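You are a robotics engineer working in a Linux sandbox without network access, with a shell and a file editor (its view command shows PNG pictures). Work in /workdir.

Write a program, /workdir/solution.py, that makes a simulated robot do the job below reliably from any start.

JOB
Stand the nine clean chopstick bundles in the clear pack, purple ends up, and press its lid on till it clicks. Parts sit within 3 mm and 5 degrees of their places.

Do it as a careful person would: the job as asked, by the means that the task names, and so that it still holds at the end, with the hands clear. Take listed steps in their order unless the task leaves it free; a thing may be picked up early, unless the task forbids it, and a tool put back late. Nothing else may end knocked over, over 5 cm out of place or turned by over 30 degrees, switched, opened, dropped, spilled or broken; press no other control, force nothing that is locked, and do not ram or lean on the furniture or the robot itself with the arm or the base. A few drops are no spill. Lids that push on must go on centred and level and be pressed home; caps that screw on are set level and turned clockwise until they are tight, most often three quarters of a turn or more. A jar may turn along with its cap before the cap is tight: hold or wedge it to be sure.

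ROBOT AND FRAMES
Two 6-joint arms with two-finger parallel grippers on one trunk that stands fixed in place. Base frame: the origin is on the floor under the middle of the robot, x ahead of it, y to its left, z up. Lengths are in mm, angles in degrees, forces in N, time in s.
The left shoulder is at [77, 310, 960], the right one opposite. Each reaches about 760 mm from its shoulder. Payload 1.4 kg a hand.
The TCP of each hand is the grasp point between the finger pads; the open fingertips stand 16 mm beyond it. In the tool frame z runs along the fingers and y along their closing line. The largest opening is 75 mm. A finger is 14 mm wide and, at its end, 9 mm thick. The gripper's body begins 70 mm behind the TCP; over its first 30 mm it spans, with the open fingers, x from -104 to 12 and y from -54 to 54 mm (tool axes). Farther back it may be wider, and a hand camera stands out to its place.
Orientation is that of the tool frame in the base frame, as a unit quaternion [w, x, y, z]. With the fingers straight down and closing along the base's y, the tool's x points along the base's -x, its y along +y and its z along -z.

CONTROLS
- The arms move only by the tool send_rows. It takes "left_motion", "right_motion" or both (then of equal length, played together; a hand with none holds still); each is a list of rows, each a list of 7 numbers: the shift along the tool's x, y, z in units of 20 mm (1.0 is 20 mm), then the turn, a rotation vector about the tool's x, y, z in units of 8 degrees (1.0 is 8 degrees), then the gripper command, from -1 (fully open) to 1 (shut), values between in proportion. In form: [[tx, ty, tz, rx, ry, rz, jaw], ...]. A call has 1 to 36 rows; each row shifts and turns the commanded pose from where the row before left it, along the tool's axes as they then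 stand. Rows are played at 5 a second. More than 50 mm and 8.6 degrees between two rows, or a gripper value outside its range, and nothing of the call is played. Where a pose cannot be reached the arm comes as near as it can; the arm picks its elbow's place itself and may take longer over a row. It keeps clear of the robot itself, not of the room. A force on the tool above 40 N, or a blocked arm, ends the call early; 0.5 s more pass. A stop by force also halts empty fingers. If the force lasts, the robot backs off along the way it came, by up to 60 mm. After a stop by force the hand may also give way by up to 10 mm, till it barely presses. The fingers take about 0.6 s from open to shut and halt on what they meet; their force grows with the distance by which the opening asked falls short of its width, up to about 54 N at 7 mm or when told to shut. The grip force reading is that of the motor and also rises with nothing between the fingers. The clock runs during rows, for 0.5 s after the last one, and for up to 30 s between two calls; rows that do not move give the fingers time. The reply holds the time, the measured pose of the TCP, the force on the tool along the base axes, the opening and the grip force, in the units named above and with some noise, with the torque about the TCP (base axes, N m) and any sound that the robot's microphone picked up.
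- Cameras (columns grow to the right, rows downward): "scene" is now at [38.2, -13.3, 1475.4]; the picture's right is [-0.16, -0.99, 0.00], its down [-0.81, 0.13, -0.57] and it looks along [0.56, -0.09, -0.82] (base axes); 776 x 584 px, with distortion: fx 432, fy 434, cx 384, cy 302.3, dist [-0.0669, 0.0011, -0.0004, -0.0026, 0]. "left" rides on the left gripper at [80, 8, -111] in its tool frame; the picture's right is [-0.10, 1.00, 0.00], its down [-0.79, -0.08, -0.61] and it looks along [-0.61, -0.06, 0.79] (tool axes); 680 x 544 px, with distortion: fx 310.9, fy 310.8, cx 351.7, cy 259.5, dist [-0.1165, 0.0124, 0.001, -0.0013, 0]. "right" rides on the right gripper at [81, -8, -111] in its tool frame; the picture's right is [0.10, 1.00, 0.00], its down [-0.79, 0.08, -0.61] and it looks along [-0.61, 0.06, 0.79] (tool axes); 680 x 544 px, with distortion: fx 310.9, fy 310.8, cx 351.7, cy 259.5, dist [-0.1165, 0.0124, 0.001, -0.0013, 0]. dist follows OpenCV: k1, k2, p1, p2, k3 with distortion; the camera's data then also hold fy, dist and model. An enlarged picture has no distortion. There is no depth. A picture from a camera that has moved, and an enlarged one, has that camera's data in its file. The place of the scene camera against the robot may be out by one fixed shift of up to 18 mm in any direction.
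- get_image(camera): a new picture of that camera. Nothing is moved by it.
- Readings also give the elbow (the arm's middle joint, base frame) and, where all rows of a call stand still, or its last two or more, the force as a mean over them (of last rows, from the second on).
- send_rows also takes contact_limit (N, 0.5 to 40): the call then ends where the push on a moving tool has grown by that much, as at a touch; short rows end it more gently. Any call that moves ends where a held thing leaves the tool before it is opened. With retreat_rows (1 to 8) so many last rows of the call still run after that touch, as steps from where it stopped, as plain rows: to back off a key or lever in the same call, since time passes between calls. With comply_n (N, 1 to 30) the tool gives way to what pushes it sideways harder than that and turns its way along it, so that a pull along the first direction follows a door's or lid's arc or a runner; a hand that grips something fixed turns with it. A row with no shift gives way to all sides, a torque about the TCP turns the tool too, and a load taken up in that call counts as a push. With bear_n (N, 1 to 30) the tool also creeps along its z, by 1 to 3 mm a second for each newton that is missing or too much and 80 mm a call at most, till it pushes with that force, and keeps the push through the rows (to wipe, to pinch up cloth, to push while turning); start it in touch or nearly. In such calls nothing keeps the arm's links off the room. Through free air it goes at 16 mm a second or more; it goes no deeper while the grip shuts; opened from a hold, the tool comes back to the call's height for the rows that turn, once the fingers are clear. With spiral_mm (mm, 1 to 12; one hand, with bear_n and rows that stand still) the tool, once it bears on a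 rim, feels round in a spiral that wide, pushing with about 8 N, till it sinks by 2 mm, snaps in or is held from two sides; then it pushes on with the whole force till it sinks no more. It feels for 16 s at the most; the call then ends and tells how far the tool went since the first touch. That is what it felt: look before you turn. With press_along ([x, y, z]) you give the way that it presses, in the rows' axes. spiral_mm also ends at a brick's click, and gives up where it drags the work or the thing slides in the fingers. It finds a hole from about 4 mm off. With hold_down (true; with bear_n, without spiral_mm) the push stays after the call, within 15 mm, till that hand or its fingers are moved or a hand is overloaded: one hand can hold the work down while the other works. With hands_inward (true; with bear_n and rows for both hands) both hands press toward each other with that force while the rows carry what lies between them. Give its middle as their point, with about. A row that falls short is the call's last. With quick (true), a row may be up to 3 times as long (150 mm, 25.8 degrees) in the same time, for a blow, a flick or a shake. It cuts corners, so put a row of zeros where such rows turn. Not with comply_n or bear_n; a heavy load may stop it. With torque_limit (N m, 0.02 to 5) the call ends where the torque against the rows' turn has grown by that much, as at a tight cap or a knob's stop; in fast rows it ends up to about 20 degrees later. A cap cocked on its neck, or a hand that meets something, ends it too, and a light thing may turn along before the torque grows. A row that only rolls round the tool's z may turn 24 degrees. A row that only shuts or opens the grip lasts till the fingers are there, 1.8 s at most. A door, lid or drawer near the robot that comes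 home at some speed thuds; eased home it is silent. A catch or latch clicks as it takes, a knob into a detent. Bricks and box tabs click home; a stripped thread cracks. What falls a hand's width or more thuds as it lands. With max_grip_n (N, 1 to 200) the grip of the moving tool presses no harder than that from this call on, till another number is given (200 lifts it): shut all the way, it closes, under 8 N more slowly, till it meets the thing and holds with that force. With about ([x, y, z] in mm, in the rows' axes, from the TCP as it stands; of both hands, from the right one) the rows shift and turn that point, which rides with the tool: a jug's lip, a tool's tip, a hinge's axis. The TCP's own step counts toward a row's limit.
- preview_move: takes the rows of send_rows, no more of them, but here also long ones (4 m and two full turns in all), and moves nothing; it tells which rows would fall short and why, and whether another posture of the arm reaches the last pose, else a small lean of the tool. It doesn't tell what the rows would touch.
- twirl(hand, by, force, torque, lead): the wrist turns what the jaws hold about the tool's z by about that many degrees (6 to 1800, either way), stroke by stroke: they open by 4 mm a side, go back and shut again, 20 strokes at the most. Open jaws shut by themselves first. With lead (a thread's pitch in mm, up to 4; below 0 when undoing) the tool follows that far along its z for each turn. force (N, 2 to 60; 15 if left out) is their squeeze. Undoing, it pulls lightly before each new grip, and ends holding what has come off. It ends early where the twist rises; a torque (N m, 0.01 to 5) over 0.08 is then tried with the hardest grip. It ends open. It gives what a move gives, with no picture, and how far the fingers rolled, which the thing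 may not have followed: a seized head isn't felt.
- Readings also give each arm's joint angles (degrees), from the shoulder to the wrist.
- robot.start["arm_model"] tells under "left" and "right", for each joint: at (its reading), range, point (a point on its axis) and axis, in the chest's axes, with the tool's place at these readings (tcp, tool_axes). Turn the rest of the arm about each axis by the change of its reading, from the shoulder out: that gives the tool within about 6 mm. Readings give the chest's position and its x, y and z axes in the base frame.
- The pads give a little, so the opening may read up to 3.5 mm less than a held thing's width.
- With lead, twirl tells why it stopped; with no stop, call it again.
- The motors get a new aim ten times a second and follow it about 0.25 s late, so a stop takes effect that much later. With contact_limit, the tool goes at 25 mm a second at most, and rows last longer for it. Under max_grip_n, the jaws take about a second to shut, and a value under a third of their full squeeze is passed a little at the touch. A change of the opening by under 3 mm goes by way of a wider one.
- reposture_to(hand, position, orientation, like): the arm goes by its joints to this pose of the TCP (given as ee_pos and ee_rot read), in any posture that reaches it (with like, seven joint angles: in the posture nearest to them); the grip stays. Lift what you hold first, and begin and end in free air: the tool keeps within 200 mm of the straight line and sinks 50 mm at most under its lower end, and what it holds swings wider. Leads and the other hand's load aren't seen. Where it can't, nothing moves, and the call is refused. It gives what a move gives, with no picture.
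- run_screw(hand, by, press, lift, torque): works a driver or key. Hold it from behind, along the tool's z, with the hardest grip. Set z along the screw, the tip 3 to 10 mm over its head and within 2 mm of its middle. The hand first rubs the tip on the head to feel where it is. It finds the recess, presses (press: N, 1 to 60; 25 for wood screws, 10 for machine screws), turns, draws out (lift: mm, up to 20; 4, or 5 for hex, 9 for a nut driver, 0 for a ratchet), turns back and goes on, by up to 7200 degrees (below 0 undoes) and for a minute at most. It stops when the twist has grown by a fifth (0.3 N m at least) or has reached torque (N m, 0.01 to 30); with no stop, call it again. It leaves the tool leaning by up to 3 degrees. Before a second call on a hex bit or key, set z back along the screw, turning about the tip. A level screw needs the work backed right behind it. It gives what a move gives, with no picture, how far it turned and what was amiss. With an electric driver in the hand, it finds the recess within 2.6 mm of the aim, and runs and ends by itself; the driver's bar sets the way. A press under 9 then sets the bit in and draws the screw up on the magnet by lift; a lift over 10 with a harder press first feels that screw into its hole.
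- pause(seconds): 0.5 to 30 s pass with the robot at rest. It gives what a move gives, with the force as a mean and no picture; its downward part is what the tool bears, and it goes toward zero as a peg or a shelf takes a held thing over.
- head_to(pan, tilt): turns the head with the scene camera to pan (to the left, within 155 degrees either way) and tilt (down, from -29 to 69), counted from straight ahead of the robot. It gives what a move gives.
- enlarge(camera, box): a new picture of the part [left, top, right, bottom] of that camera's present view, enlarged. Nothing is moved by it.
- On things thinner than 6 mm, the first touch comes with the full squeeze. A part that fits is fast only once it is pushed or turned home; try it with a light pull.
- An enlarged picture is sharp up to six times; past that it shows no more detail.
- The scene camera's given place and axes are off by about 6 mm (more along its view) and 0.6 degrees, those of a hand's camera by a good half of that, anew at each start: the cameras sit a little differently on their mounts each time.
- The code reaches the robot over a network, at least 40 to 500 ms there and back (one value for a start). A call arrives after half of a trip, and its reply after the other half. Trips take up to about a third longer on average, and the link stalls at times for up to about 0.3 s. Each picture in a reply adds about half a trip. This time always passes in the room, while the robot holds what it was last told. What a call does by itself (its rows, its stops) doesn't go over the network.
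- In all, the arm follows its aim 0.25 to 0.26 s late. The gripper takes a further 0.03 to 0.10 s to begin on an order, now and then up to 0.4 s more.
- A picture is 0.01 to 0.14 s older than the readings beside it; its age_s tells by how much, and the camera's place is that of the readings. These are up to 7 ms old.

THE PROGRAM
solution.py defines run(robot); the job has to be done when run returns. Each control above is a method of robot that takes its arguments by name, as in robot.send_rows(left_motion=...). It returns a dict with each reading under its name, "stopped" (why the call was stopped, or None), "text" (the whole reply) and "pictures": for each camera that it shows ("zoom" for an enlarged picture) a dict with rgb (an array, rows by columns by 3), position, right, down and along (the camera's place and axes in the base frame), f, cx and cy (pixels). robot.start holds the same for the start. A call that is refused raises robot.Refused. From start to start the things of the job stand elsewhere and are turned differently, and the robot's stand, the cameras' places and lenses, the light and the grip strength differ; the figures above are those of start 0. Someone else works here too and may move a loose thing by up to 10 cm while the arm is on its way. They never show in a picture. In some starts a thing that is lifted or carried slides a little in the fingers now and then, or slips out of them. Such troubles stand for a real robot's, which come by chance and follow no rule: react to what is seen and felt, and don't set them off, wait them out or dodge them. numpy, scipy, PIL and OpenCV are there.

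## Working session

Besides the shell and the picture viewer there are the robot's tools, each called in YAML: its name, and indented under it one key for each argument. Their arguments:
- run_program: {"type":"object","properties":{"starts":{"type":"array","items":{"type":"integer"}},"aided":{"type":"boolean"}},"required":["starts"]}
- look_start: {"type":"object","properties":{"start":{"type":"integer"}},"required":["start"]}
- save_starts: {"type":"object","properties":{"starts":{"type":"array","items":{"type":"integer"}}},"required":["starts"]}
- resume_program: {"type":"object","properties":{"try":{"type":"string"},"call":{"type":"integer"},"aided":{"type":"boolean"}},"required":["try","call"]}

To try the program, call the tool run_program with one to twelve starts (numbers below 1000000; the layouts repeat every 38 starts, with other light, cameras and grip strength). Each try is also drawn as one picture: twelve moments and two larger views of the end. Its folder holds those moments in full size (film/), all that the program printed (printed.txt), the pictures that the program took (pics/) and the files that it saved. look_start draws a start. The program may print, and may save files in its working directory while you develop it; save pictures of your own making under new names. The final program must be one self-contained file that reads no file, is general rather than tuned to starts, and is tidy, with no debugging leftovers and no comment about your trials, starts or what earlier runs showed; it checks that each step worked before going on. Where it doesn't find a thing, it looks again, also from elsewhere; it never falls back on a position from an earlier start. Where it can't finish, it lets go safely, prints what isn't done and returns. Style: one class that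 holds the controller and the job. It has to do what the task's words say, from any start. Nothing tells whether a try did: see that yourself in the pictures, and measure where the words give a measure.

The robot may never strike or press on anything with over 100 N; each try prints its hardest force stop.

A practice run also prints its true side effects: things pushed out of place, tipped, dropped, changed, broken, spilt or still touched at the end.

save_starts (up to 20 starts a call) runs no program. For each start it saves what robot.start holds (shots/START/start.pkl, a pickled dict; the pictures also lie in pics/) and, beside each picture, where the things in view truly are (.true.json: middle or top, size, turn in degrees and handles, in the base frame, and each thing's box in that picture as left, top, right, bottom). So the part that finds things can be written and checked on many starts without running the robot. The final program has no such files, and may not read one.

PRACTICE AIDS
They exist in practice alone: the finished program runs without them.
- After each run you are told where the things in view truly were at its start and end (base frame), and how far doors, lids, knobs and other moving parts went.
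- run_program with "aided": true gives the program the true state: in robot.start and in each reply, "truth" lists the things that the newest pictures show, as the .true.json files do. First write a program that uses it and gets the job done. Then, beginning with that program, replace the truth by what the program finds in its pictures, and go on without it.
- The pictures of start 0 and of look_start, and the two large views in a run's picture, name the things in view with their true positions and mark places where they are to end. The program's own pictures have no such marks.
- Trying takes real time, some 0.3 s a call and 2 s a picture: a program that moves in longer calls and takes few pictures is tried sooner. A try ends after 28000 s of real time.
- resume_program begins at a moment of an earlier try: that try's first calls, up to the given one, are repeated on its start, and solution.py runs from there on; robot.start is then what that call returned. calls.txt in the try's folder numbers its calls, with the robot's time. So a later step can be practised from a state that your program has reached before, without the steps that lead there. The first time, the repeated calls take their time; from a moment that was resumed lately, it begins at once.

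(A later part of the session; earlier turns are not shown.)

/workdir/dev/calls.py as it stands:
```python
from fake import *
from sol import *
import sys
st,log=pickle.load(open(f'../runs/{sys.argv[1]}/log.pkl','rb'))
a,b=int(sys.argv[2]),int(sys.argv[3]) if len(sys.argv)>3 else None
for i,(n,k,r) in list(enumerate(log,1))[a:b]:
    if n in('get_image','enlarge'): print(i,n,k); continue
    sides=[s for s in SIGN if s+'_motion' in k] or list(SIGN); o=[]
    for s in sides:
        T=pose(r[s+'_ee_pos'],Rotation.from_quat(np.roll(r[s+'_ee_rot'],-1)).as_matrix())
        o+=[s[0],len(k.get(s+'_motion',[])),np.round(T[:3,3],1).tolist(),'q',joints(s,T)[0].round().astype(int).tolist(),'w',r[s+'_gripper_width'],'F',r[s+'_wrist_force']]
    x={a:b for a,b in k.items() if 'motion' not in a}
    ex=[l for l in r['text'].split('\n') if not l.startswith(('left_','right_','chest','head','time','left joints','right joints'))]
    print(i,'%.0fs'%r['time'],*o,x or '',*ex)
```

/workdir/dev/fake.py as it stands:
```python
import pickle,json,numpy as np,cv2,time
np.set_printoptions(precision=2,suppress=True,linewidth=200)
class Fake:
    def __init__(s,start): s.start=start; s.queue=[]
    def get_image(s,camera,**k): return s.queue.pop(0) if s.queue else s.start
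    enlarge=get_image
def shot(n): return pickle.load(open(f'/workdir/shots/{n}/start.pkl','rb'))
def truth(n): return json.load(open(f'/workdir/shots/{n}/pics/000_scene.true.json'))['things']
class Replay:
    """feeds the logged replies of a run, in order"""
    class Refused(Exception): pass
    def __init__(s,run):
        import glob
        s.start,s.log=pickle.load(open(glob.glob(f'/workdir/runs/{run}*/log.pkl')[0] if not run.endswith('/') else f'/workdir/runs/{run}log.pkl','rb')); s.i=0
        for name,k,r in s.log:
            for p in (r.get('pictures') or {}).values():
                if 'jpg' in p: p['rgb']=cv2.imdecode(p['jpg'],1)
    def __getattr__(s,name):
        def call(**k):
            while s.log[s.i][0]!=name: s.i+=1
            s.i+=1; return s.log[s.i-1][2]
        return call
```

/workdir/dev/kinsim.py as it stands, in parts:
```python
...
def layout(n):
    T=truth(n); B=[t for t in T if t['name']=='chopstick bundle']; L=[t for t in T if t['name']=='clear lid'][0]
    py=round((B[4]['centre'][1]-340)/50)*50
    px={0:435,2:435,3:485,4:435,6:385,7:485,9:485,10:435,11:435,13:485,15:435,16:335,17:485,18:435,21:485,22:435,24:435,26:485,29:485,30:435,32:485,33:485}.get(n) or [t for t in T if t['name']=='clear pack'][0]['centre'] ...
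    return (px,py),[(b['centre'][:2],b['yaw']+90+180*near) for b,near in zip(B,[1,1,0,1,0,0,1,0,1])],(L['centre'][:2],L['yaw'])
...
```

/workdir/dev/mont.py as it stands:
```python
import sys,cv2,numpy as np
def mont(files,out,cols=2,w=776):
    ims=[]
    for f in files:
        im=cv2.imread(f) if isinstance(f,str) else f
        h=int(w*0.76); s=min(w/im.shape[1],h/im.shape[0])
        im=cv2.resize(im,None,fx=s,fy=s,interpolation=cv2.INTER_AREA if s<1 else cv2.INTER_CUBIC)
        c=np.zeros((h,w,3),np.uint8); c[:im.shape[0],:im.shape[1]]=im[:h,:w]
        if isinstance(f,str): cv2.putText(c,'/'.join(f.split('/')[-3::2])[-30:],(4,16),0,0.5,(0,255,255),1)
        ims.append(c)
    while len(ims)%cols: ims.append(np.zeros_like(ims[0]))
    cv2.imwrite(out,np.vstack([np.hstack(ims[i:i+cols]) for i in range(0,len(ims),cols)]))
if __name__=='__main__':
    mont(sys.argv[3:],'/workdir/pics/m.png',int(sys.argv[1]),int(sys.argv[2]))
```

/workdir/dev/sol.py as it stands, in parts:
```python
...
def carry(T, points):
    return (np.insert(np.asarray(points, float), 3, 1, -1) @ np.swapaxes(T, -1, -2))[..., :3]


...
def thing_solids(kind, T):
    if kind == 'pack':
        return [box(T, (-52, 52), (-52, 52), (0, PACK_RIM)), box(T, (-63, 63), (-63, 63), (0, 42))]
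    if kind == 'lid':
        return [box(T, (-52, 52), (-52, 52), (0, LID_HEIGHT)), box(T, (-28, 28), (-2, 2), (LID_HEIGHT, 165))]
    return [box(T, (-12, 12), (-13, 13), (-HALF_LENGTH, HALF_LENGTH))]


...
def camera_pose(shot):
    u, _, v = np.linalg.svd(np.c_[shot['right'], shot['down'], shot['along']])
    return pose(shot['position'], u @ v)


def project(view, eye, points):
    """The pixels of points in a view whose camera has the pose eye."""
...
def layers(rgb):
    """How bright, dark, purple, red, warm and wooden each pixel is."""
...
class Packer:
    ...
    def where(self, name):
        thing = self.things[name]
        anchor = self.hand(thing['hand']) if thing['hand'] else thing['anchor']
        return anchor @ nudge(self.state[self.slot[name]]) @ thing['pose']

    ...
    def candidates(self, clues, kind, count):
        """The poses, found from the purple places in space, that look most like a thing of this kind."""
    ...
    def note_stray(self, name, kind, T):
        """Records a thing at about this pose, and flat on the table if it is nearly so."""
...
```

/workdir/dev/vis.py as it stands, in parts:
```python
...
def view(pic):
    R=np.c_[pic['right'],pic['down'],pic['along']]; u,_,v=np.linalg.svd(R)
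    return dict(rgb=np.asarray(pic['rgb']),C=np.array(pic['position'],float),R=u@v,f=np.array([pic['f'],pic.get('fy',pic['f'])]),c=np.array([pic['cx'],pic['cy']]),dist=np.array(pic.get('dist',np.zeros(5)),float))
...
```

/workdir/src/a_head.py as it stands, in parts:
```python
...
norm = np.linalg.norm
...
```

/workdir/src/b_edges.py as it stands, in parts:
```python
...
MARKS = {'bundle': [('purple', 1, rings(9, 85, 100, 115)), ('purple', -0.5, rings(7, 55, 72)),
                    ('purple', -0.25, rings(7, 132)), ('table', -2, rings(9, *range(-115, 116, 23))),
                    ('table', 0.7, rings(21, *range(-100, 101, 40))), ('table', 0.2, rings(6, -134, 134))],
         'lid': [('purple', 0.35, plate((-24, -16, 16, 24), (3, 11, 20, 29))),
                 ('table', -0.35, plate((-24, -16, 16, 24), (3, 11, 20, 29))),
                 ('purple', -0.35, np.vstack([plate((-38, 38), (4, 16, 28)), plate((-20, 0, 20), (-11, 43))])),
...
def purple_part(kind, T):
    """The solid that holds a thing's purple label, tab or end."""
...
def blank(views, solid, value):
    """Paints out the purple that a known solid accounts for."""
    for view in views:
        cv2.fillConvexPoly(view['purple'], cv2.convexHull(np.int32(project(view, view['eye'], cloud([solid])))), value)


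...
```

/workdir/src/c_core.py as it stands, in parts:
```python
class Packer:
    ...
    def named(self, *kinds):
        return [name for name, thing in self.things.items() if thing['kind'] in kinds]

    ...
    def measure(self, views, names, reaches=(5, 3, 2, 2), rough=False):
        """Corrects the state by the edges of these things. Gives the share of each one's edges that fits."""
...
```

```bash
cd /workdir; cat runs/027_start7/notes.txt | cut -c1-200 | sed -n 12,200p | grep -v "measure \['\(left\|right\)'\] ck" ; ls runs/027_start7/pics | tr '\n' ' ' | cut -c1-1500
```

```text
29     lid lid [157.8 -27.5   0. ] z [  0.   0. 100.]
29     bundle 7 spoilt [  48.1 -171.5   12.3] z [-100.   -0.    0.]
29 surveyed 9 + 0
41 measure ['right', 'scene'] bundle 1 ba4 cu8 moved [ 1.3  0.2 -4.1 -0.  -0.3 -0. ]
50 measure ['right', 'scene'] bundle 1 ba9 bo8 cu5 fo9 moved [ 0.1 -5.7 -0.7 -0.3  0.   0.1]
51 >>> DROP bundle 1 [ 13.  -89.1 292.8] [-0. -0.  1.]
51 >>> Setback: dropped.
76 measure ['scene', 'left', 'left', 'left', 'left', 'right', 'right', 'right', 'right'] bundle 1 ba2 cu4 si1 moved [0.4 2.3 3.5 0.3 1.2 0.6]
76     lid lid [157.8 -27.5  -0.2] z [  0.   0. 100.]
76     bundle 1 bundle [  -1.9 -105.2  123.8] z [24. 22. 95.]
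76     bundle 7 spoilt [  47.9 -171.5   12.3] z [-100.   -0.    0.]
76 surveyed 9 + 0
79 >>> Setback: the bundle is not where it was.
104 measure ['scene', 'left', 'left', 'left', 'left', 'right', 'right', 'right', 'right'] bundle 1 ba2 cu3 si1 moved [ 1.2 -1.2  4.7  0.1  0.6  0.4]
104     lid lid [157.8 -27.5  -0.2] z [  0.   0. 100.]
104     bundle 1 bundle [  -5.7 -107.7  125.4] z [28. 24. 93.]
104     bundle 7 spoilt [  47.9 -171.5   12.3] z [-100.   -0.    0.]
104 surveyed 9 + 0
107 >>> Setback: the bundle is not where it was.
132 measure ['scene', 'left', 'left', 'left', 'left', 'right', 'right', 'right', 'right'] bundle 1 ba2 cu3 si1 moved [-0.7 -0.8  3.4 -1.8  0.   0.1]
132     lid lid [157.8 -27.5  -0.1] z [  0.   0. 100.]
132     bundle 1 bundle [  -3.8 -106.3  123. ] z [27. 21. 94.]
132     bundle 7 spoilt [  47.8 -171.5   12.3] z [-100.   -0.    0.]
132 surveyed 9 + 0
143 >>> Setback: the right hand missed.
168     lid lid [157.7 -27.5  -0.1] z [  0.   0. 100.]
168     bundle 1 bundle [  -4.4 -105.1  123.3] z [27. 21. 94.]
168     bundle 7 spoilt [  47.8 -171.4   12.3] z [-100.   -0.    0.]
168 surveyed 9 + 0
177 >>> Setback: the right hand missed.
202 measure ['scene', 'left', 'left', 'left', 'left', 'right', 'right', 'right', 'right'] bundle 1 ba6 cu7 si5 moved [-3.1 -0.1  0.9 -0.7  0.7 -3.3]
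202     lid lid [157.8 -27.5  -0.1] z [  0.   0. 100.]
202     bundle 1 bundle [ 81.  -68.5 109. ] z [49. 14. 86.]
202     bundle 7 spoilt [  47.9 -171.5   12.3] z [-100.   -0.    0.]
202 surveyed 9 + 0
214 measure ['left', 'scene'] bundle 1 ba2 moved [-0.4  0.   1.3 -0.   0.5 -0. ]
219 >>> Setback: the left hand missed.
222 >>> Setback: there is no room to put the bundle down.
223 >>> Setback: there is no room to put the bundle down.
224 >>> Setback: there is no room to put the bundle down.
224 >>> Not done: 0 of nine bundles stand in the pack, and the lid is not home.
000_left.json 000_left.png 000_right.json 000_right.png 000_scene.json 000_scene.png 005_scene.json 005_scene.png 006_zoom.json 006_zoom.png 007_zoom.json 007_zoom.png 008_zoom.json 008_zoom.png 009_zoom.json 009_zoom.png 010_scene.json 010_scene.png 014_left.json 014_left.png 016_left.json 016_left.png 019_left.json 019_left.png 022_left.json 022_left.png 028_right.json 028_right.png 030_right.json 030_right.png 033_right.json 033_right.png 035_right.json 035_right.png 042_left.json 042_left.png 051_zoom.json 051_zoom.png 053_right.json 053_right.png 063_zoom.json 063_zoom.png 064_right.json 064_right.png 070_zoom.json 070_zoom.png 072_scene.json 072_scene.png 075_left.json 075_left.png 078_left.json 078_left.png 080_left.json 080_left.png 083_left.json 083_left.png 088_right.json 088_right.png 090_right.json 090_right.png 093_right.json 093_right.png 095_right.json 095_right.png 101_right.json 101_right.png 106_zoom.json 106_zoom.png 107_scene.json 107_scene.png 110_left.json 110_left.png 112_left.json 112_left.png 115_left.json 115_left.png 117_left.json 117_left.png 122_right.json 122_right.png 124_right.json 124_right.png 126_right.json 126_right.png 129_right.json 129_right.png 134_right.json 134_right.png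 138_zoom.json 138_zoom.png 139_scene.json 139_scene.png 142_left.json 142_left.png 144_left.json 144_left.png 146_left.json 146_left.png 149_left.json 149_left.png 153_right.json 153_right.png 155_right.json 155_right.png 158_right.json 158_right.png 160_right.json 16
```

View /workdir/runs/027_start7/film.png

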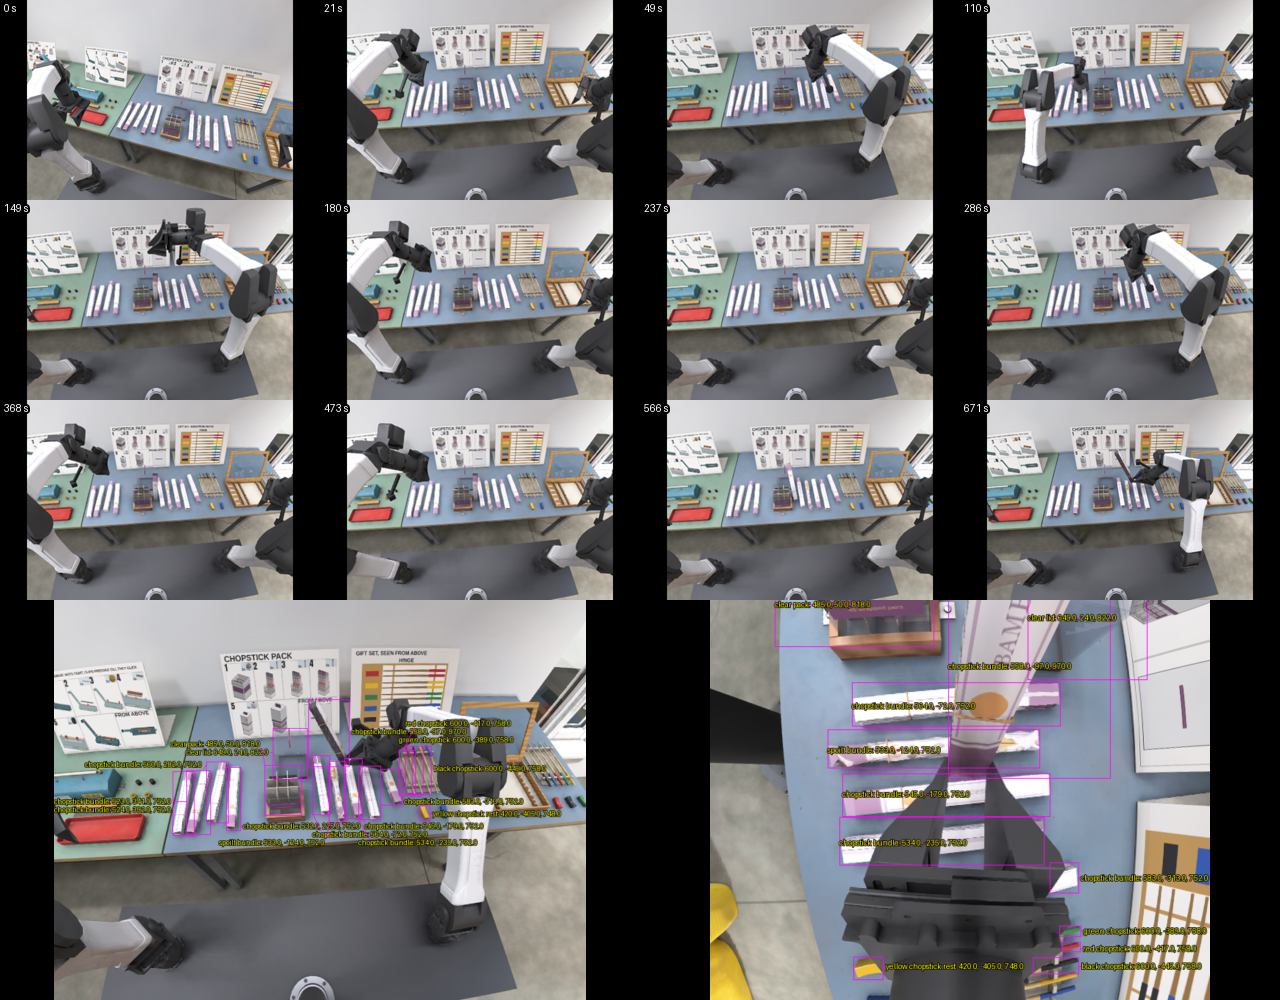

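```bash
cd /workdir/dev; cat > sv.py <<'E'
"""offline replay of surveys from snaps.pkl"""
from fake import *
from sol import *
import sys,copy
class Off(Packer):
    def __init__(s): pass
def load(run):
    st,log=pickle.load(open(f'/workdir/runs/{run}/log.pkl','rb')); snaps=pickle.load(open(f'/workdir/runs/{run}/snaps.pkl','rb'))
    return st,log,snaps
def mkview(log,n,eye=None):
    name,k,r=log[n-1]; key,shot=list(r['pictures'].items())[0]; rgb=cv2.imdecode(shot['jpg'],1)
    v=dict(layers(rgb),camera=k['camera'],pose=camera_pose(shot),focal=[shot['f'],shot.get('fy',shot['f'])],centre=[shot['cx'],shot['cy']],dist=shot.get('dist',np.zeros(4)),rgb=rgb,n=n,truth=r.get('truth'))
    if eye is not None: v['eye']=eye
    return v
def restore(snap,log):
    tag,n,d,tr=snap; P=Off(); P.__dict__.update(copy.deepcopy(d))
    views=[mkview(log,i,e) for i,e in zip(tag[1],tag[2])] if tag[0]=='looked' else None
    if views: P.whole=views[0]
    return P,views
def draw(view,P,solids,col=(0,200,0),k=2,im=None):
    if im is None: im=cv2.resize(view['rgb'][...,::-1].copy(),None,fx=k,fy=k,interpolation=cv2.INTER_CUBIC)
    for T,h in solids:
        C=np.array(list(itertools.product((-1,1),repeat=3)))
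        px=project(view,view['eye'],carry(T,C*h))*k
        for i,j in itertools.combinations(range(8),2):
            if np.abs(C[i]-C[j]).sum()==2: cv2.line(im,tuple(np.int32(px[i]).tolist()),tuple(np.int32(px[j]).tolist()),col,1,cv2.LINE_AA)
    return im
def crop(view,im,point,k=2,r=250):
    c=project(view,view['eye'],point)*k; x,y=np.int32(np.clip(c,r,[im.shape[1]-r,im.shape[0]-r])); return im[y-r:y+r,x-r:x+r]
E
python3 - <<'E'
from sv import *
st,log,snaps=load('027_start7')
for s in snaps: print(s[0][:2],s[1])
P,views=restore(snaps[2],log); Q,_=restore(snaps[3],log)
print([t for t in views[0]['truth'] if t['centre'][2]>760 and 'bundle' in t['name']], P.where('pack')[:3,3])
T=Q.where('bundle 1')
import mont
mont.mont([crop(v,draw(v,Q,thing_solids('bundle',T)),T[:3,3]) for v in views],'/workdir/pics/m.png',3,520)
E
```

```text
('looked', [9, 12, 14, 16, 18, 22, 24, 26, 28]) 29
('surveyed',) 29
('looked', [56, 59, 61, 63, 65, 69, 71, 73, 75]) 76
('surveyed',) 76
('looked', [84, 87, 89, 91, 93, 97, 99, 101, 103]) 104
('surveyed',) 104
('looked', [112, 115, 117, 119, 121, 125, 127, 129, 131]) 132
('surveyed',) 132
('looked', [148, 151, 153, 155, 157, 161, 163, 165, 167]) 168
('surveyed',) 168
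('looked', [182, 185, 187, 189, 191, 195, 197, 199, 201]) 202
('surveyed',) 202
[{'name': 'chopstick bundle', 'centre': [507.0, -35.0, 860.0], 'size': [26.0, 25.0, 240.0], 'yaw': 82.0, 'tilt': 0, 'foot_top_z': [740.0, 980.0]}] [497.61  51.78 740.2 ]
```

View /workdir/pics/m.png

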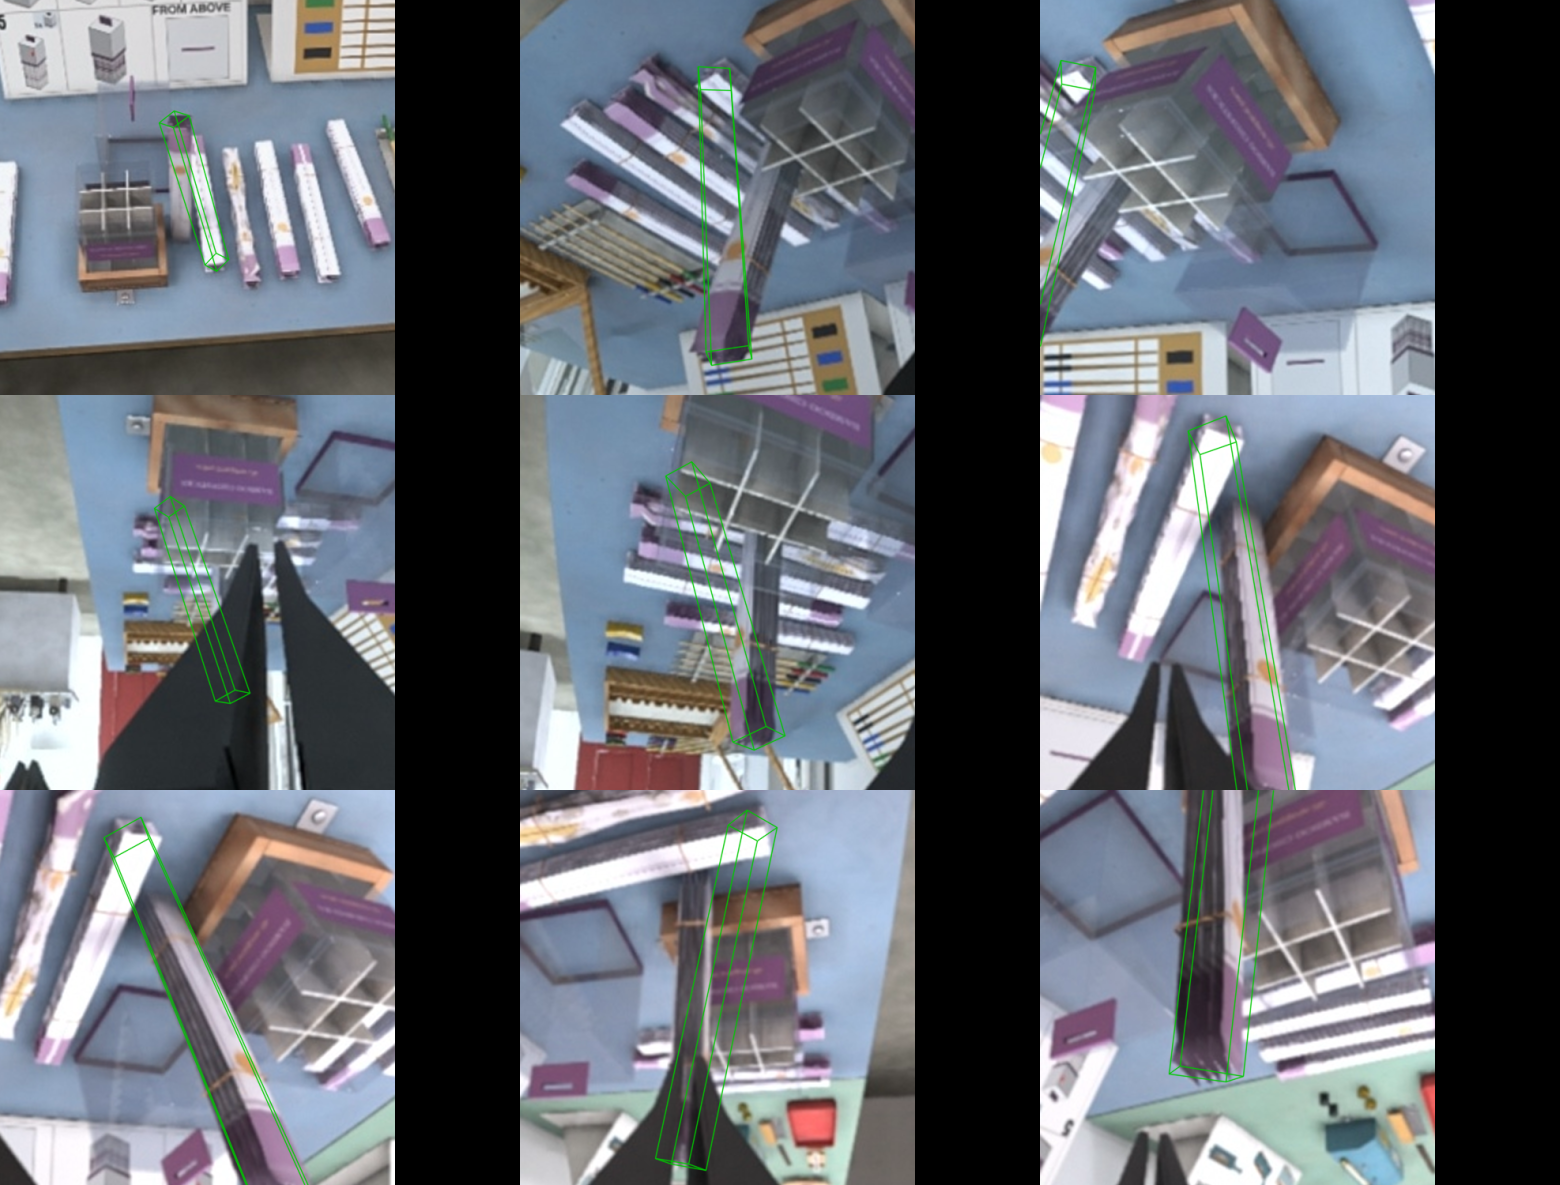

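```bash
cd /workdir; grep -v "measure \['\(left\|right\)'\] ck" runs/027_start0/notes.txt | awk '$1>=330 && $1<=720' | cut -c1-170; cd dev; python3 calls.py 027_start0 470 515 | cut -c1-200
```

```text
337 >>> DROP bundle 4 [  45.8 -177.3  214.3] [0.1 0.4 0.9]
337 >>> Setback: dropped.
362 measure ['scene', 'left', 'left', 'left', 'left', 'right', 'right', 'right', 'right'] bundle 0 ba6 cu9 si6 moved [ 1.  -1.  -4.6 -0.8 -3.3  2.5]
362     lid lid [158.8  20.5   0.3] z [ -0.   0. 100.]
362     bundle 0 bundle [  64.7 -120.4   30.9] z [ 32.  93. -16.]
362     bundle 5 spoilt [  49.1 -170.6   12.4] z [-100.   -0.    0.]
362 surveyed 5 + 4
377 measure ['left', 'scene'] bundle 0 ba7 cu5 to9 moved [-0.5  0.  -0.5  0.   0.7 -0. ]
385 measure ['left', 'scene'] bundle 0 ba7 bo9 cu8 fo0 moved [-0.   2.6 -2.5 -0.3 -0.1 -0. ]
405 >>> Setback: the bundle is not where it was.
430 measure ['scene', 'left', 'left', 'left', 'left', 'right', 'right', 'right', 'right'] bundle 0 ba4 cu9 si5 moved [ 0.1  2.8  1.6 -0.4  0.1 -0. ]
430     lid lid [158.8  20.5   0.3] z [ -0.   0. 100.]
430     bundle 0 bundle [ 44.3 299.5  12. ] z [-100.    4.    0.]
430     bundle 5 spoilt [  49.  -170.6   12.4] z [-100.   -0.    0.]
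430 surveyed 4 + 5
443 measure ['left', 'scene'] bundle 7 ba7 cu9 to0 moved [ 0.1 -0.3  0.1  0.2  0.1  0. ]
454 measure ['left', 'scene'] bundle 7 ba8 bo9 cu6 fo9 to8 moved [-0.   0.2  1.7  0.1 -0.1 -0. ]
484 measure ['left', 'scene'] bundle 6 ba0 cu0 moved [-0.  0.  0.  0.  0. -0.]
488 >>> Setback: the left hand missed.
495 measure ['left', 'scene'] bundle 6 ba0 cu0 moved [-0.  0.  0. -0. -0.  0.]
499 >>> Setback: the left hand missed.
506 measure ['left', 'scene'] bundle 6 ba0 cu0 moved [ 0.2  0.   0.  -0.   0.3 -0. ]
513 >>> Setback: the left hand missed.
545 measure ['scene', 'left', 'left', 'left', 'left', 'right', 'right', 'right', 'right'] bundle 1 ba8 cu9 si5 moved [ 0.  -0.9  2.4 -0.1 -0.   0. ]
545     lid lid [158.8  20.8   0.4] z [ -0.  -0. 100.]
545     bundle 0 bundle [ 43.9 299.4  12.1] z [-100.    3.    0.]
545     bundle 1 bundle [ 111.6 -242.4   11.9] z [-100.    1.   -0.]
545     bundle 5 spoilt [  49.2 -170.6   12.4] z [-100.   -0.    0.]
545 surveyed 3 + 6
559 measure ['left', 'scene'] bundle 1 ba6 cu2 moved [-1.5  0.1  1.2 -0.  -0.5 -0. ]
567 measure ['left', 'scene'] bundle 1 ba8 bo8 cu7 fo0 moved [-0.2 -1.8 -6.2  0.2  0.  -0. ]
599 measure ['right', 'scene'] bundle 0 ba5 bo8 cu3 to9 moved [ 9.  -1.1 -1.3  0.6  0.   0. ]
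609 measure ['left', 'scene'] bundle 0 ba7 cu0 to7 moved [-0.5  0.8 -4.2 -0.3 -0.5  0. ]
618 measure ['left', 'scene'] bundle 0 ba8 bo9 cu6 fo0 moved [ 0.4 -0.5 -0.7  0.2  0.  -0. ]
648 measure ['right', 'scene'] bundle 9 ba8 cu1 moved [ 1.3 -0.2 -2.7  0.1  0.7 -0. ]
659 measure ['left', 'scene'] bundle 9 ba8 cu6 moved [ 0.1 -0.6  1.1  0.3  0.   0. ]
668 measure ['left', 'scene'] bundle 9 ba9 bo9 cu8 fo9 to9 moved [ 1.2  1.3  1.4 -0.4 -0.4 -0. ]
686 measure ['left'] lid fa9 ne9 ta6 moved [-0.8 -7.9 -0.  -0.   0.  -3.5]
689 measure ['left'] lid ta6 moved [ 0.2 -1.  -0.   0.   0.  -0.8]
697 measure ['left', 'scene'] lid co9 ne9 ta6 moved [-4.   0.7  0.3  0.2 -0.6 -0.1]
698 >>> DROP lid [ -2.   89.1 282.6] [ 0. -0.  1.]
698 >>> Setback: dropped.
705 measure ['left'] pack  moved [-0. -0. -0. -0.  0.  0.]
707 measure ['left'] pack gr9 moved [ 0. -0. -0.  0.  0. -0.]
709 measure ['left'] pack gr2 moved [-0.  0.  0.  0. -0.  0.]
711 measure ['left'] pack  moved [ 0.  0. -0. -0. -0. -0.]
715 measure ['right'] pack  moved [-0. -0.  0.  0. -0. -0.]
717 measure ['right'] pack gr9 moved [ 0. -0. -0.  0. -0.  0.]
719 measure ['right'] pack gr4 moved [ 0.  0. -0.  0. -0.  0.]
471 1099s l 25 [263.0, 475.9, 1033.4] q [41, -8, 100, 69, -2, 5] w 44.8 F [0.0, -0.4, -1.3] 
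472 enlarge {'camera': 'scene', 'box': [295, 218, 425, 316]}
473 1103s r 3 [242.7, -476.0, 1027.7] q [-43, -9, 102, 71, 0, -9] w 38.0 F [-0.9, -0.4, 0.2] 
474 1106s r 15 [540.8, -394.3, 823.5] q [-11, 49, 70, 44, 1, -7] w 38.0 F [-1.9, 1.5, 0.2] 
475 get_image {'camera': 'right'}
476 1108s r 4 [549.8, -397.1, 792.9] q [-11, 53, 70, 39, 0, -8] w 38.0 F [-0.5, -0.6, -0.1] 
477 1109s r 1 [543.9, -395.8, 783.5] q [-11, 54, 71, 39, 0, -8] w 38.0 F [0.3, -0.8, 0.7] 
478 1111s r 4 [544.6, -395.8, 758.7] q [-11, 56, 72, 35, 0, -8] w 38.0 F [-0.8, -0.5, 0.2] 
479 1112s r 3 [545.1, -395.4, 758.9] q [-11, 56, 72, 35, 0, -8] w 24.9 F [-1.0, -0.4, 0.8] 
480 1114s r 4 [536.8, -393.7, 807.3] q [-11, 51, 69, 45, 0, -8] w 24.9 F [1.3, 0.3, -1.4] 
481 1117s r 12 [471.1, -291.5, 956.8] q [-10, 29, 77, 62, 30, -5] w 24.9 F [-0.1, 0.2, -1.0] 
482 enlarge {'camera': 'scene', 'box': [485, 242, 614, 339]}
483 1125s l 36 [360.3, -246.4, 1000.1] q [-61, 33, 88, -2, -15, 101] w 59.9 F [0.3, 1.1, 0.5] 
484 get_image {'camera': 'left'}
485 1129s l 6 [362.6, -298.0, 958.0] q [-64, 46, 75, -2, -13, 100] w 59.9 F [-0.6, 2.1, 0.6] 
486 1130s l 3 [362.7, -298.3, 958.9] q [-64, 46, 74, -2, -13, 100] w 0.0 F [-0.4, 1.0, 0.2] 
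487 1132s l 3 [362.7, -298.3, 958.9] q [-64, 46, 74, -2, -13, 100] w 59.9 F [-0.4, 0.6, 1.0] 
488 1134s l 6 [350.6, -254.0, 967.4] q [-63, 36, 88, -3, -14, 100] w 59.9 F [0.5, -2.3, 0.0] 
489 1135s l 3 [350.7, -254.0, 967.2] q [-63, 36, 88, -3, -14, 100] w 59.9 F [0.9, -1.5, 0.9] 
490 1136s l 4 [345.0, -225.3, 1019.7] q [-62, 26, 92, 2, -15, 101] w 59.9 F [0.2, -0.4, 0.7] 
491 1144s l 34 [264.9, 477.8, 1036.0] q [41, -8, 99, 69, -2, 5] w 59.9 F [0.5, 0.0, 1.2] 
492 1147s r 7 [464.6, -280.3, 940.3] q [-10, 31, 79, 62, 35, -3] w 24.9 F [-1.2, 0.8, -0.3] 
493 enlarge {'camera': 'scene', 'box': [476, 250, 605, 347]}
494 1155s l 34 [355.5, -235.7, 995.2] q [-61, 32, 84, 9, -17, 101] w 59.9 F [0.5, 0.0, 0.3] 
495 get_image {'camera': 'left'}
496 1158s l 6 [356.5, -284.0, 945.9] q [-63, 45, 72, 10, -14, 100] w 59.9 F [-0.7, 1.9, -0.2] 
497 1160s l 3 [356.9, -285.9, 948.9] q [-63, 45, 72, 9, -14, 100] w 0.0 F [0.0, 0.2, 1.1] 
498 1162s l 3 [356.9, -285.9, 948.7] q [-63, 45, 72, 9, -14, 100] w 59.8 F [-0.8, 0.8, -0.8] 
499 1163s l 6 [347.2, -243.1, 965.0] q [-62, 35, 84, 9, -15, 100] w 59.8 F [0.7, -1.3, 0.3] 
500 1164s l 3 [347.2, -243.1, 964.9] q [-62, 35, 84, 9, -15, 100] w 59.8 F [0.2, -1.3, 0.3] 
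501 1166s l 4 [343.3, -216.0, 1017.7] q [-61, 27, 85, 15, -16, 101] w 59.8 F [1.0, -0.1, -0.3] 
502 1174s l 34 [264.7, 478.4, 1034.1] q [42, -7, 99, 69, -2, 6] w 59.8 F [0.9, -0.5, 0.5] 
503 1179s r 21 [470.0, -257.7, 944.4] q [-14, 30, 91, 59, 42, 85] w 24.9 F [-0.1, 0.2, 0.5] 
504 enlarge {'camera': 'scene', 'box': [424, 155, 553, 253]}
505 1187s l 28 [419.8, -188.2, 1055.7] q [-64, 32, 91, -30, 48, -31] w 59.8 F [-0.4, 0.3, 0.1] 
506 get_image {'camera': 'left'}
507 1190s l 5 [467.7, -214.4, 1046.5] q [-60, 42, 76, -27, 45, -31] w 59.8 F [-1.8, 2.2, -0.3] 
508 1191s l 1 [471.1, -211.6, 1044.2] q [-60, 42, 76, -26, 45, -31] w 59.8 F [0.0, -1.4, 0.4] 
509 1192s l 1 [470.1, -210.3, 1038.1] q [-60, 42, 77, -25, 45, -32] w 59.8 F [0.0, -0.2, 1.2] 
510 1192s l 1 [470.2, -210.2, 1038.2] q [-60, 42, 77, -25, 45, -31] w 59.8 F [1.2, 0.1, 0.5] 
511 1194s l 3 [470.2, -210.1, 1038.1] q [-60, 42, 77, -25, 45, -32] w 0.0 F [0.4, -0.6, 0.5] 
512 1195s l 3 [470.3, -210.1, 1038.1] q [-60, 42, 77, -25, 45, -32] w 60.0 F [0.9, -0.6, -0.2] 
513 1197s l 6 [421.1, -194.2, 1028.9] q [-64, 35, 90, -30, 49, -32] w 60.0 F [0.8, -1.4, 0.6] 
514 1198s l 3 [421.0, -194.2, 1028.8] q [-64, 35, 91, -30, 49, -32] w 60.0 F [0.3, -0.7, 0.0] 
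515 1200s l 4 [387.7, -185.7, 1065.1] q [-67, 28, 94, -27, 52, -32] w 60.0 F [1.0, -2.1, 0.3] 
```

```bash
cd /workdir; grep -E "^(475|405|434|573) " runs/027_start0/notes.txt; cd dev; python3 mont.py 2 700 ../runs/027_start0/o_475.jpg ../runs/027_start0/o_482.jpg ../runs/027_start0/o_484.jpg ../runs/027_start0/o_405.jpg
```

```text
405 measure ['left'] ck:|1:00|6:|7:|9:10|id:320
405 >>> Setback: the bundle is not where it was.
475 measure ['right'] ck:|6:99|9:|id:|0:
```

View /workdir/pics/m.png

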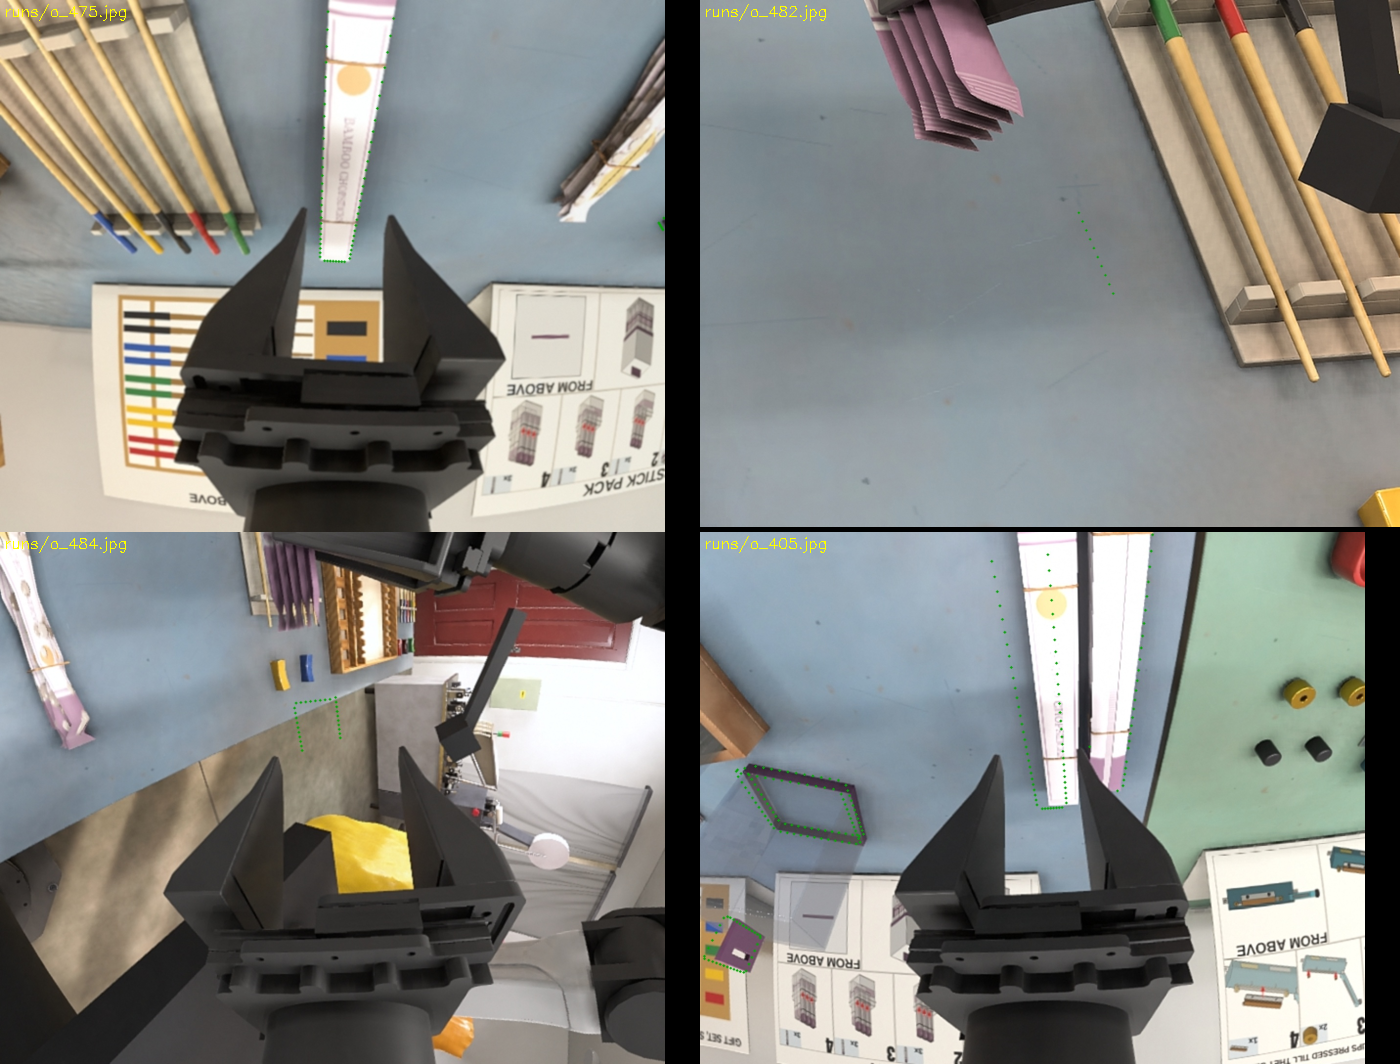

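```bash
cd /workdir/dev; python3 - <<'E'
from sv import *
st,log,snaps=load('027_start0')
for n in (472,475,482,484,493,504,506):
    name,k,r=log[n-1]
    print(n,r.get('right_ee_pos'),[(t['centre'],t['yaw'],t['tilt']) for t in r.get('truth',[]) if t['name']=='chopstick bundle' and t['centre'][1]<-200])
for n in range(479,484): print(n,log[n-1][2]['text'][:0],log[n-1][2].get('heard'),log[n-1][2].get('right_gripper_force'))
E
```

```text
472 None [([549.0, -400.0, 752.0], -94.0, 90)]
475 None [([549.0, -400.0, 752.0], -94.0, 90)]
482 None [([545.0, -285.0, 953.0], -87.0, 90)]
484 None [([545.0, -285.0, 954.0], -87.0, 90)]
493 None [([538.0, -274.0, 931.0], -90.0, 86)]
504 None [([469.0, -289.0, 878.0], 168.0, 27)]
506 None [([468.0, -289.0, 878.0], 168.0, 27)]
479  None 53.7
480  None 53.9
481  None 53.8
482  None None
483  None 54.1
```

```bash
cd /workdir/dev; python3 - <<'E'
from sv import *
import glob,os
for f in sorted(glob.glob('/workdir/runs/023*/drops.pkl')):
    D=pickle.load(open(f,'rb')); prev=None; o=[]
    for out in D:
        P=out[0]['P']; Q=Off(); Q.__dict__.update(P); pk=Q.where('pack')[:3,3]
        tr={}
        for v in out:
            for t in v['truth']:
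                if t['name'] in('chopstick bundle','clear lid'): tr[tuple(t['centre'])]=t
        new=[t for c,t in tr.items() if (prev is None and (abs(abs(t['yaw'])-90)>20 or c[2]>755) and t['name']!='clear lid') or (prev is not None and min(norm(np.subtract(c,p)) for p in prev)>25)]
        prev=list(tr)
        o.append(' '.join('%s%s y%d t%d'%('L' if 'lid' in t['name'] else '',(t['centre']-pk).round().astype(int).tolist(),t['yaw'],t['tilt']) for t in new if not(t['tilt']<3 and abs(t['centre'][2]-872)<3)))
    print(f.split('/')[-2],pk[:2].round(),' | '.join(o))
E
cat hunt2.py | head -60
```

```text
023_start107 [432.  10.]  |  |  |  | 
023_start77 [ 386. -156.]  |  |  |  | L[222, -59, 52] y-21 t90
023_start79 [478.  -6.] [50, 177, 30] y-3 t99 |  |  |  | 
023_start80 [443.  58.] [32, 164, 42] y90 t93 |  |  |  | L[139, -127, 94] y72 t16
023_start84 [ 341. -100.]  | [32, 124, 92] y89 t133 | [37, 299, 12] y-99 t90 [15, 186, 84] y83 t52 | [34, 168, 31] y92 t99 [0, 171, 31] y93 t81 [24, -8, 248] y90 t13 | 
023_start88 [ 389. -141.] [47, 94, 12] y-123 t90 |  |  |  | 
023_start89 [ 496. -110.]  |  |  |  | L[136, -7, 54] y-177 t90
023_start99 [399.  43.] [77, -159, 37] y-124 t90 |  |  |  | 
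from fake import *
from sol import *
import sys
from multiprocessing import Pool
def rings(radius, *heights):
    return np.array([turn(Z * angle) @ [radius, 0, height] for height in heights for angle in range(0, 360, 60)])
def square(height):
    return np.array([turn(Z * angle) @ [52, along, height] for angle in range(0, 360, 90) for along in range(-45, 46, 15)])
def plate(xs, heights):
    return np.array([[x, 0, LID_HEIGHT + height] for x in xs for height in heights])
MARKS = {'bundle': [('purple', 1, rings(9, 85, 100, 115)), ('purple', -0.5, rings(7, 55, 72)), ('purple', -0.25, rings(7, 132)),
                    ('table', -2, rings(9, *range(-115, 116, 23))), ('table', 0.7, rings(21, *range(-100, 101, 40))), ('table', 0.2, rings(6, -134, 134))],
         'lid': [('purple', 0.7, plate((-24, -16, 16, 24), (4, 12, 21, 30))), ('table', -0.7, plate((-24, -16, 16, 24), (4, 12, 21, 30))),
                 ('purple', -0.7, np.vstack([plate((-38, 38), (5, 17, 29)), plate((-20, 0, 20), (-10, 44))])),
                 ('purple', 2, square(6)), ('purple', -1, square(22)), ('purple', -1, square(-10)),
                 ('table', -0.6, square(6)), ('table', 0.3, square(22)), ('table', 0.3, square(-10))]}
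SPOT={'bundle':Z*100,'lid':Z*(LID_HEIGHT+17)}
def attitudes(kind):
    if kind=='bundle':
        return np.array([pointing(h,d) for d in (0,6,-6,12,-12,*range(-90,-12,8),*range(18,60,8)) for h in np.arange(0,360,6/max(np.cos(np.radians(d)),.1))])
    return np.array([pointing(h,d,r) for d,rolls in ((-90,(0,)),(0,(0,90))) for r in rolls for h in range(0,360,8)])
class H(Packer):
    def __init__(s): s.random=np.random.default_rng(0); s.debug=[]
    def fix(self, view):
        eye=view['eye']
        pixels = project(view, eye, carry(self.where('pack'), grid((-130, 290), (-350, 350), 0)[::23]))
        red, dark = sample(view['red'], pixels), sample(view['dark'], pixels)
        bare = red < np.nanpercentile(red, 50)
        dark = view['dark'] - np.median(dark[bare])
        other = np.maximum((view['red'] - np.median(red[bare])) / 0.05, -dark / 0.25)
        black = ndimage.binary_opening(dark > 0.5, np.ones((15,15))) & (view['purple']<0.25)
        return dict(view, table=np.where(black,np.nan,np.clip(1.5 - other, 0, 1)).astype(np.float32), purple=np.where(black,np.nan,np.clip(2*view['purple'],0,1)).astype(np.float32))
    def blank(self, views, solid, value=np.nan):
        for view in views:
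            hull=cv2.convexHull(np.int32(project(view,view['eye'],cloud([solid]))))
            cv2.fillConvexPoly(view['purple'],hull,value)
    def seen(self, views, layer, points):
        values=np.array([sample(view[layer],project(view,view['eye'],points)) for view in views])
        return np.nansum(values,0)/(1+np.isfinite(values).sum(0,dtype=np.float32))
    def likeness(self, look, kind, poses, stride=1):
        pack=self.pack
        frame,half=thing_solids(kind,pose())[0]
        middle=(poses@frame)[...,:3,3]-pack
        lowest=middle[...,2]-np.abs(poses[...,2,:3])@half
        rests=(lowest>-14)&(middle[...,0]>-145)&((lowest<45)|(norm(middle[...,:2],axis=-1)<130))
        total=np.full(len(poses),-1.0)
        total[rests]=sum(weight*look(layer,carry(poses[rests],points[::stride])).mean(-1) for layer,weight,points in MARKS[kind])
        return total
    def fits(self,views,kind,count):
        self.pack=self.where('pack')[:3,3]
        corner=self.pack-[260,480,0]
        points=np.moveaxis(np.mgrid[0:580:6,0:940:6,0:430:6],0,-1)+corner
        volumes={layer:self.seen(views,layer,points) for layer in ('purple','table')}
        spots=points.reshape(-1,3)[np.argsort(volumes['table']-volumes['purple'],axis=None)[:6000:3]]
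        def coarse(layer,points): return ndimage.map_coordinates(volumes[layer],np.moveaxis((points-corner)/6,-1,0),order=0)
        def fine(layer,points): return self.seen(views,layer,points)
        seeds=[]
        for axes in attitudes(kind):
            poses=pose(spots-axes@SPOT[kind],axes)
            seeds+=list(poses[self.likeness(coarse,kind,poses,5).argsort()[-12:]])
```

```bash
cd /workdir/dev; export OMP_NUM_THREADS=1 OPENBLAS_NUM_THREADS=1; cat > h1.py <<'E'
from sv import *
run,i=sys.argv[1],int(sys.argv[2])
st,log,snaps=load(run)
P,views=restore(snaps[i],log)
pk=P.where('pack')[:3,3]
clues=[P.clues(v) for v in views]
for name in P.named('pack','standing'): blank(clues,purple_part(P.things[name]['kind'],P.where(name)),np.nan)
for name in P.named('lid','bundle','spoilt'): blank(clues,purple_part(P.things[name]['kind'],P.where(name)),0)
t=time.time()
C=list(P.candidates(clues,'bundle',10)); print(time.time()-t)
look=partial(evidence,clues)
st0=P.state.copy(),P.cover.copy()
for T in C:
    parts=[w*look(l,carry(T,p)).mean() for l,w,p in MARKS['bundle']]
    P.note_stray('x','bundle',T); sh=P.measure(views,['x'],(6,4,3,2))['x']; U=P.where('x'); del P.things['x']
    print((T[:3,3]-pk).round(),T[:3,2].round(2),np.round(parts,2),round(sum(parts),2),{k:round(v,2) for k,v in sorted(sh.items())})
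import mont
mont.mont([np.uint8(np.stack([np.nan_to_num(c['table'],nan=.5),np.isnan(c['table'])*.5,np.nan_to_num(c['purple'],nan=.5)],-1)*255) for c in clues],'/workdir/pics/m.png',3,520)
E
python3 h1.py 027_start7 2
```

```text
13.915419578552246
[-22. 520.  63.] [-0.52 -0.83  0.21] [ 0.65 -0.32 -0.04 -0.12  0.09  0.05] 0.31 {'band': np.float64(0.28), 'cuff': np.float64(0.09), 'sides': np.float64(0.11)}
[ 22. -81. 114.] [-0.    0.02  1.  ] [ 0.78 -0.13 -0.02 -0.    0.08  0.05] 0.76 {'band': np.float64(0.28), 'cuff': np.float64(0.47), 'sides': np.float64(0.33)}
[-128.  520.   58.] [ 0.55 -0.8   0.24] [ 0.66 -0.19 -0.09 -0.17  0.09  0.02] 0.31 {'band': np.float64(0.2), 'cuff': np.float64(0.31), 'sides': np.float64(0.04)}
[  -8. -105.  123.] [0.28 0.26 0.92] [ 0.76 -0.07 -0.   -0.09  0.08  0.11] 0.79 {'band': np.float64(0.23), 'cuff': np.float64(0.42), 'sides': np.float64(0.12)}
[-13. -66. 120.] [ 0.35 -0.16  0.92] [ 0.73 -0.05 -0.01 -0.05  0.06  0.09] 0.78 {'band': np.float64(0.25), 'cuff': np.float64(0.31), 'sides': np.float64(0.12)}
[-60. 541.  58.] [-0.05 -0.98  0.19] [ 0.69 -0.34 -0.09 -0.    0.01  0.02] 0.29 {'band': np.float64(0.41), 'cuff': np.float64(0.34), 'sides': np.float64(0.08)}
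[ -7. 512.  64.] [-0.62 -0.76  0.2 ] [ 0.66 -0.29 -0.05 -0.41  0.16  0.09] 0.17 {'band': np.float64(0.3), 'cuff': np.float64(0.12), 'sides': np.float64(0.17)}
[-92. 540.  70.] [ 0.21 -0.97  0.11] [ 0.69 -0.31 -0.09 -0.06  0.06  0.05] 0.34 {'band': np.float64(0.28), 'cuff': np.float64(0.47), 'sides': np.float64(0.06)}
[-92. 539.  59.] [ 0.2  -0.96  0.18] [ 0.69 -0.32 -0.09 -0.1   0.06  0.05] 0.29 {'band': np.float64(0.4), 'cuff': np.float64(0.34), 'sides': np.float64(0.1)}
[ 15. 494.  67.] [-0.83 -0.55  0.11] [ 0.66 -0.25 -0.02 -0.76  0.29  0.1 ] 0.01 {'band': np.float64(0.2), 'cuff': np.float64(0.38), 'sides': np.float64(0.13)}
```

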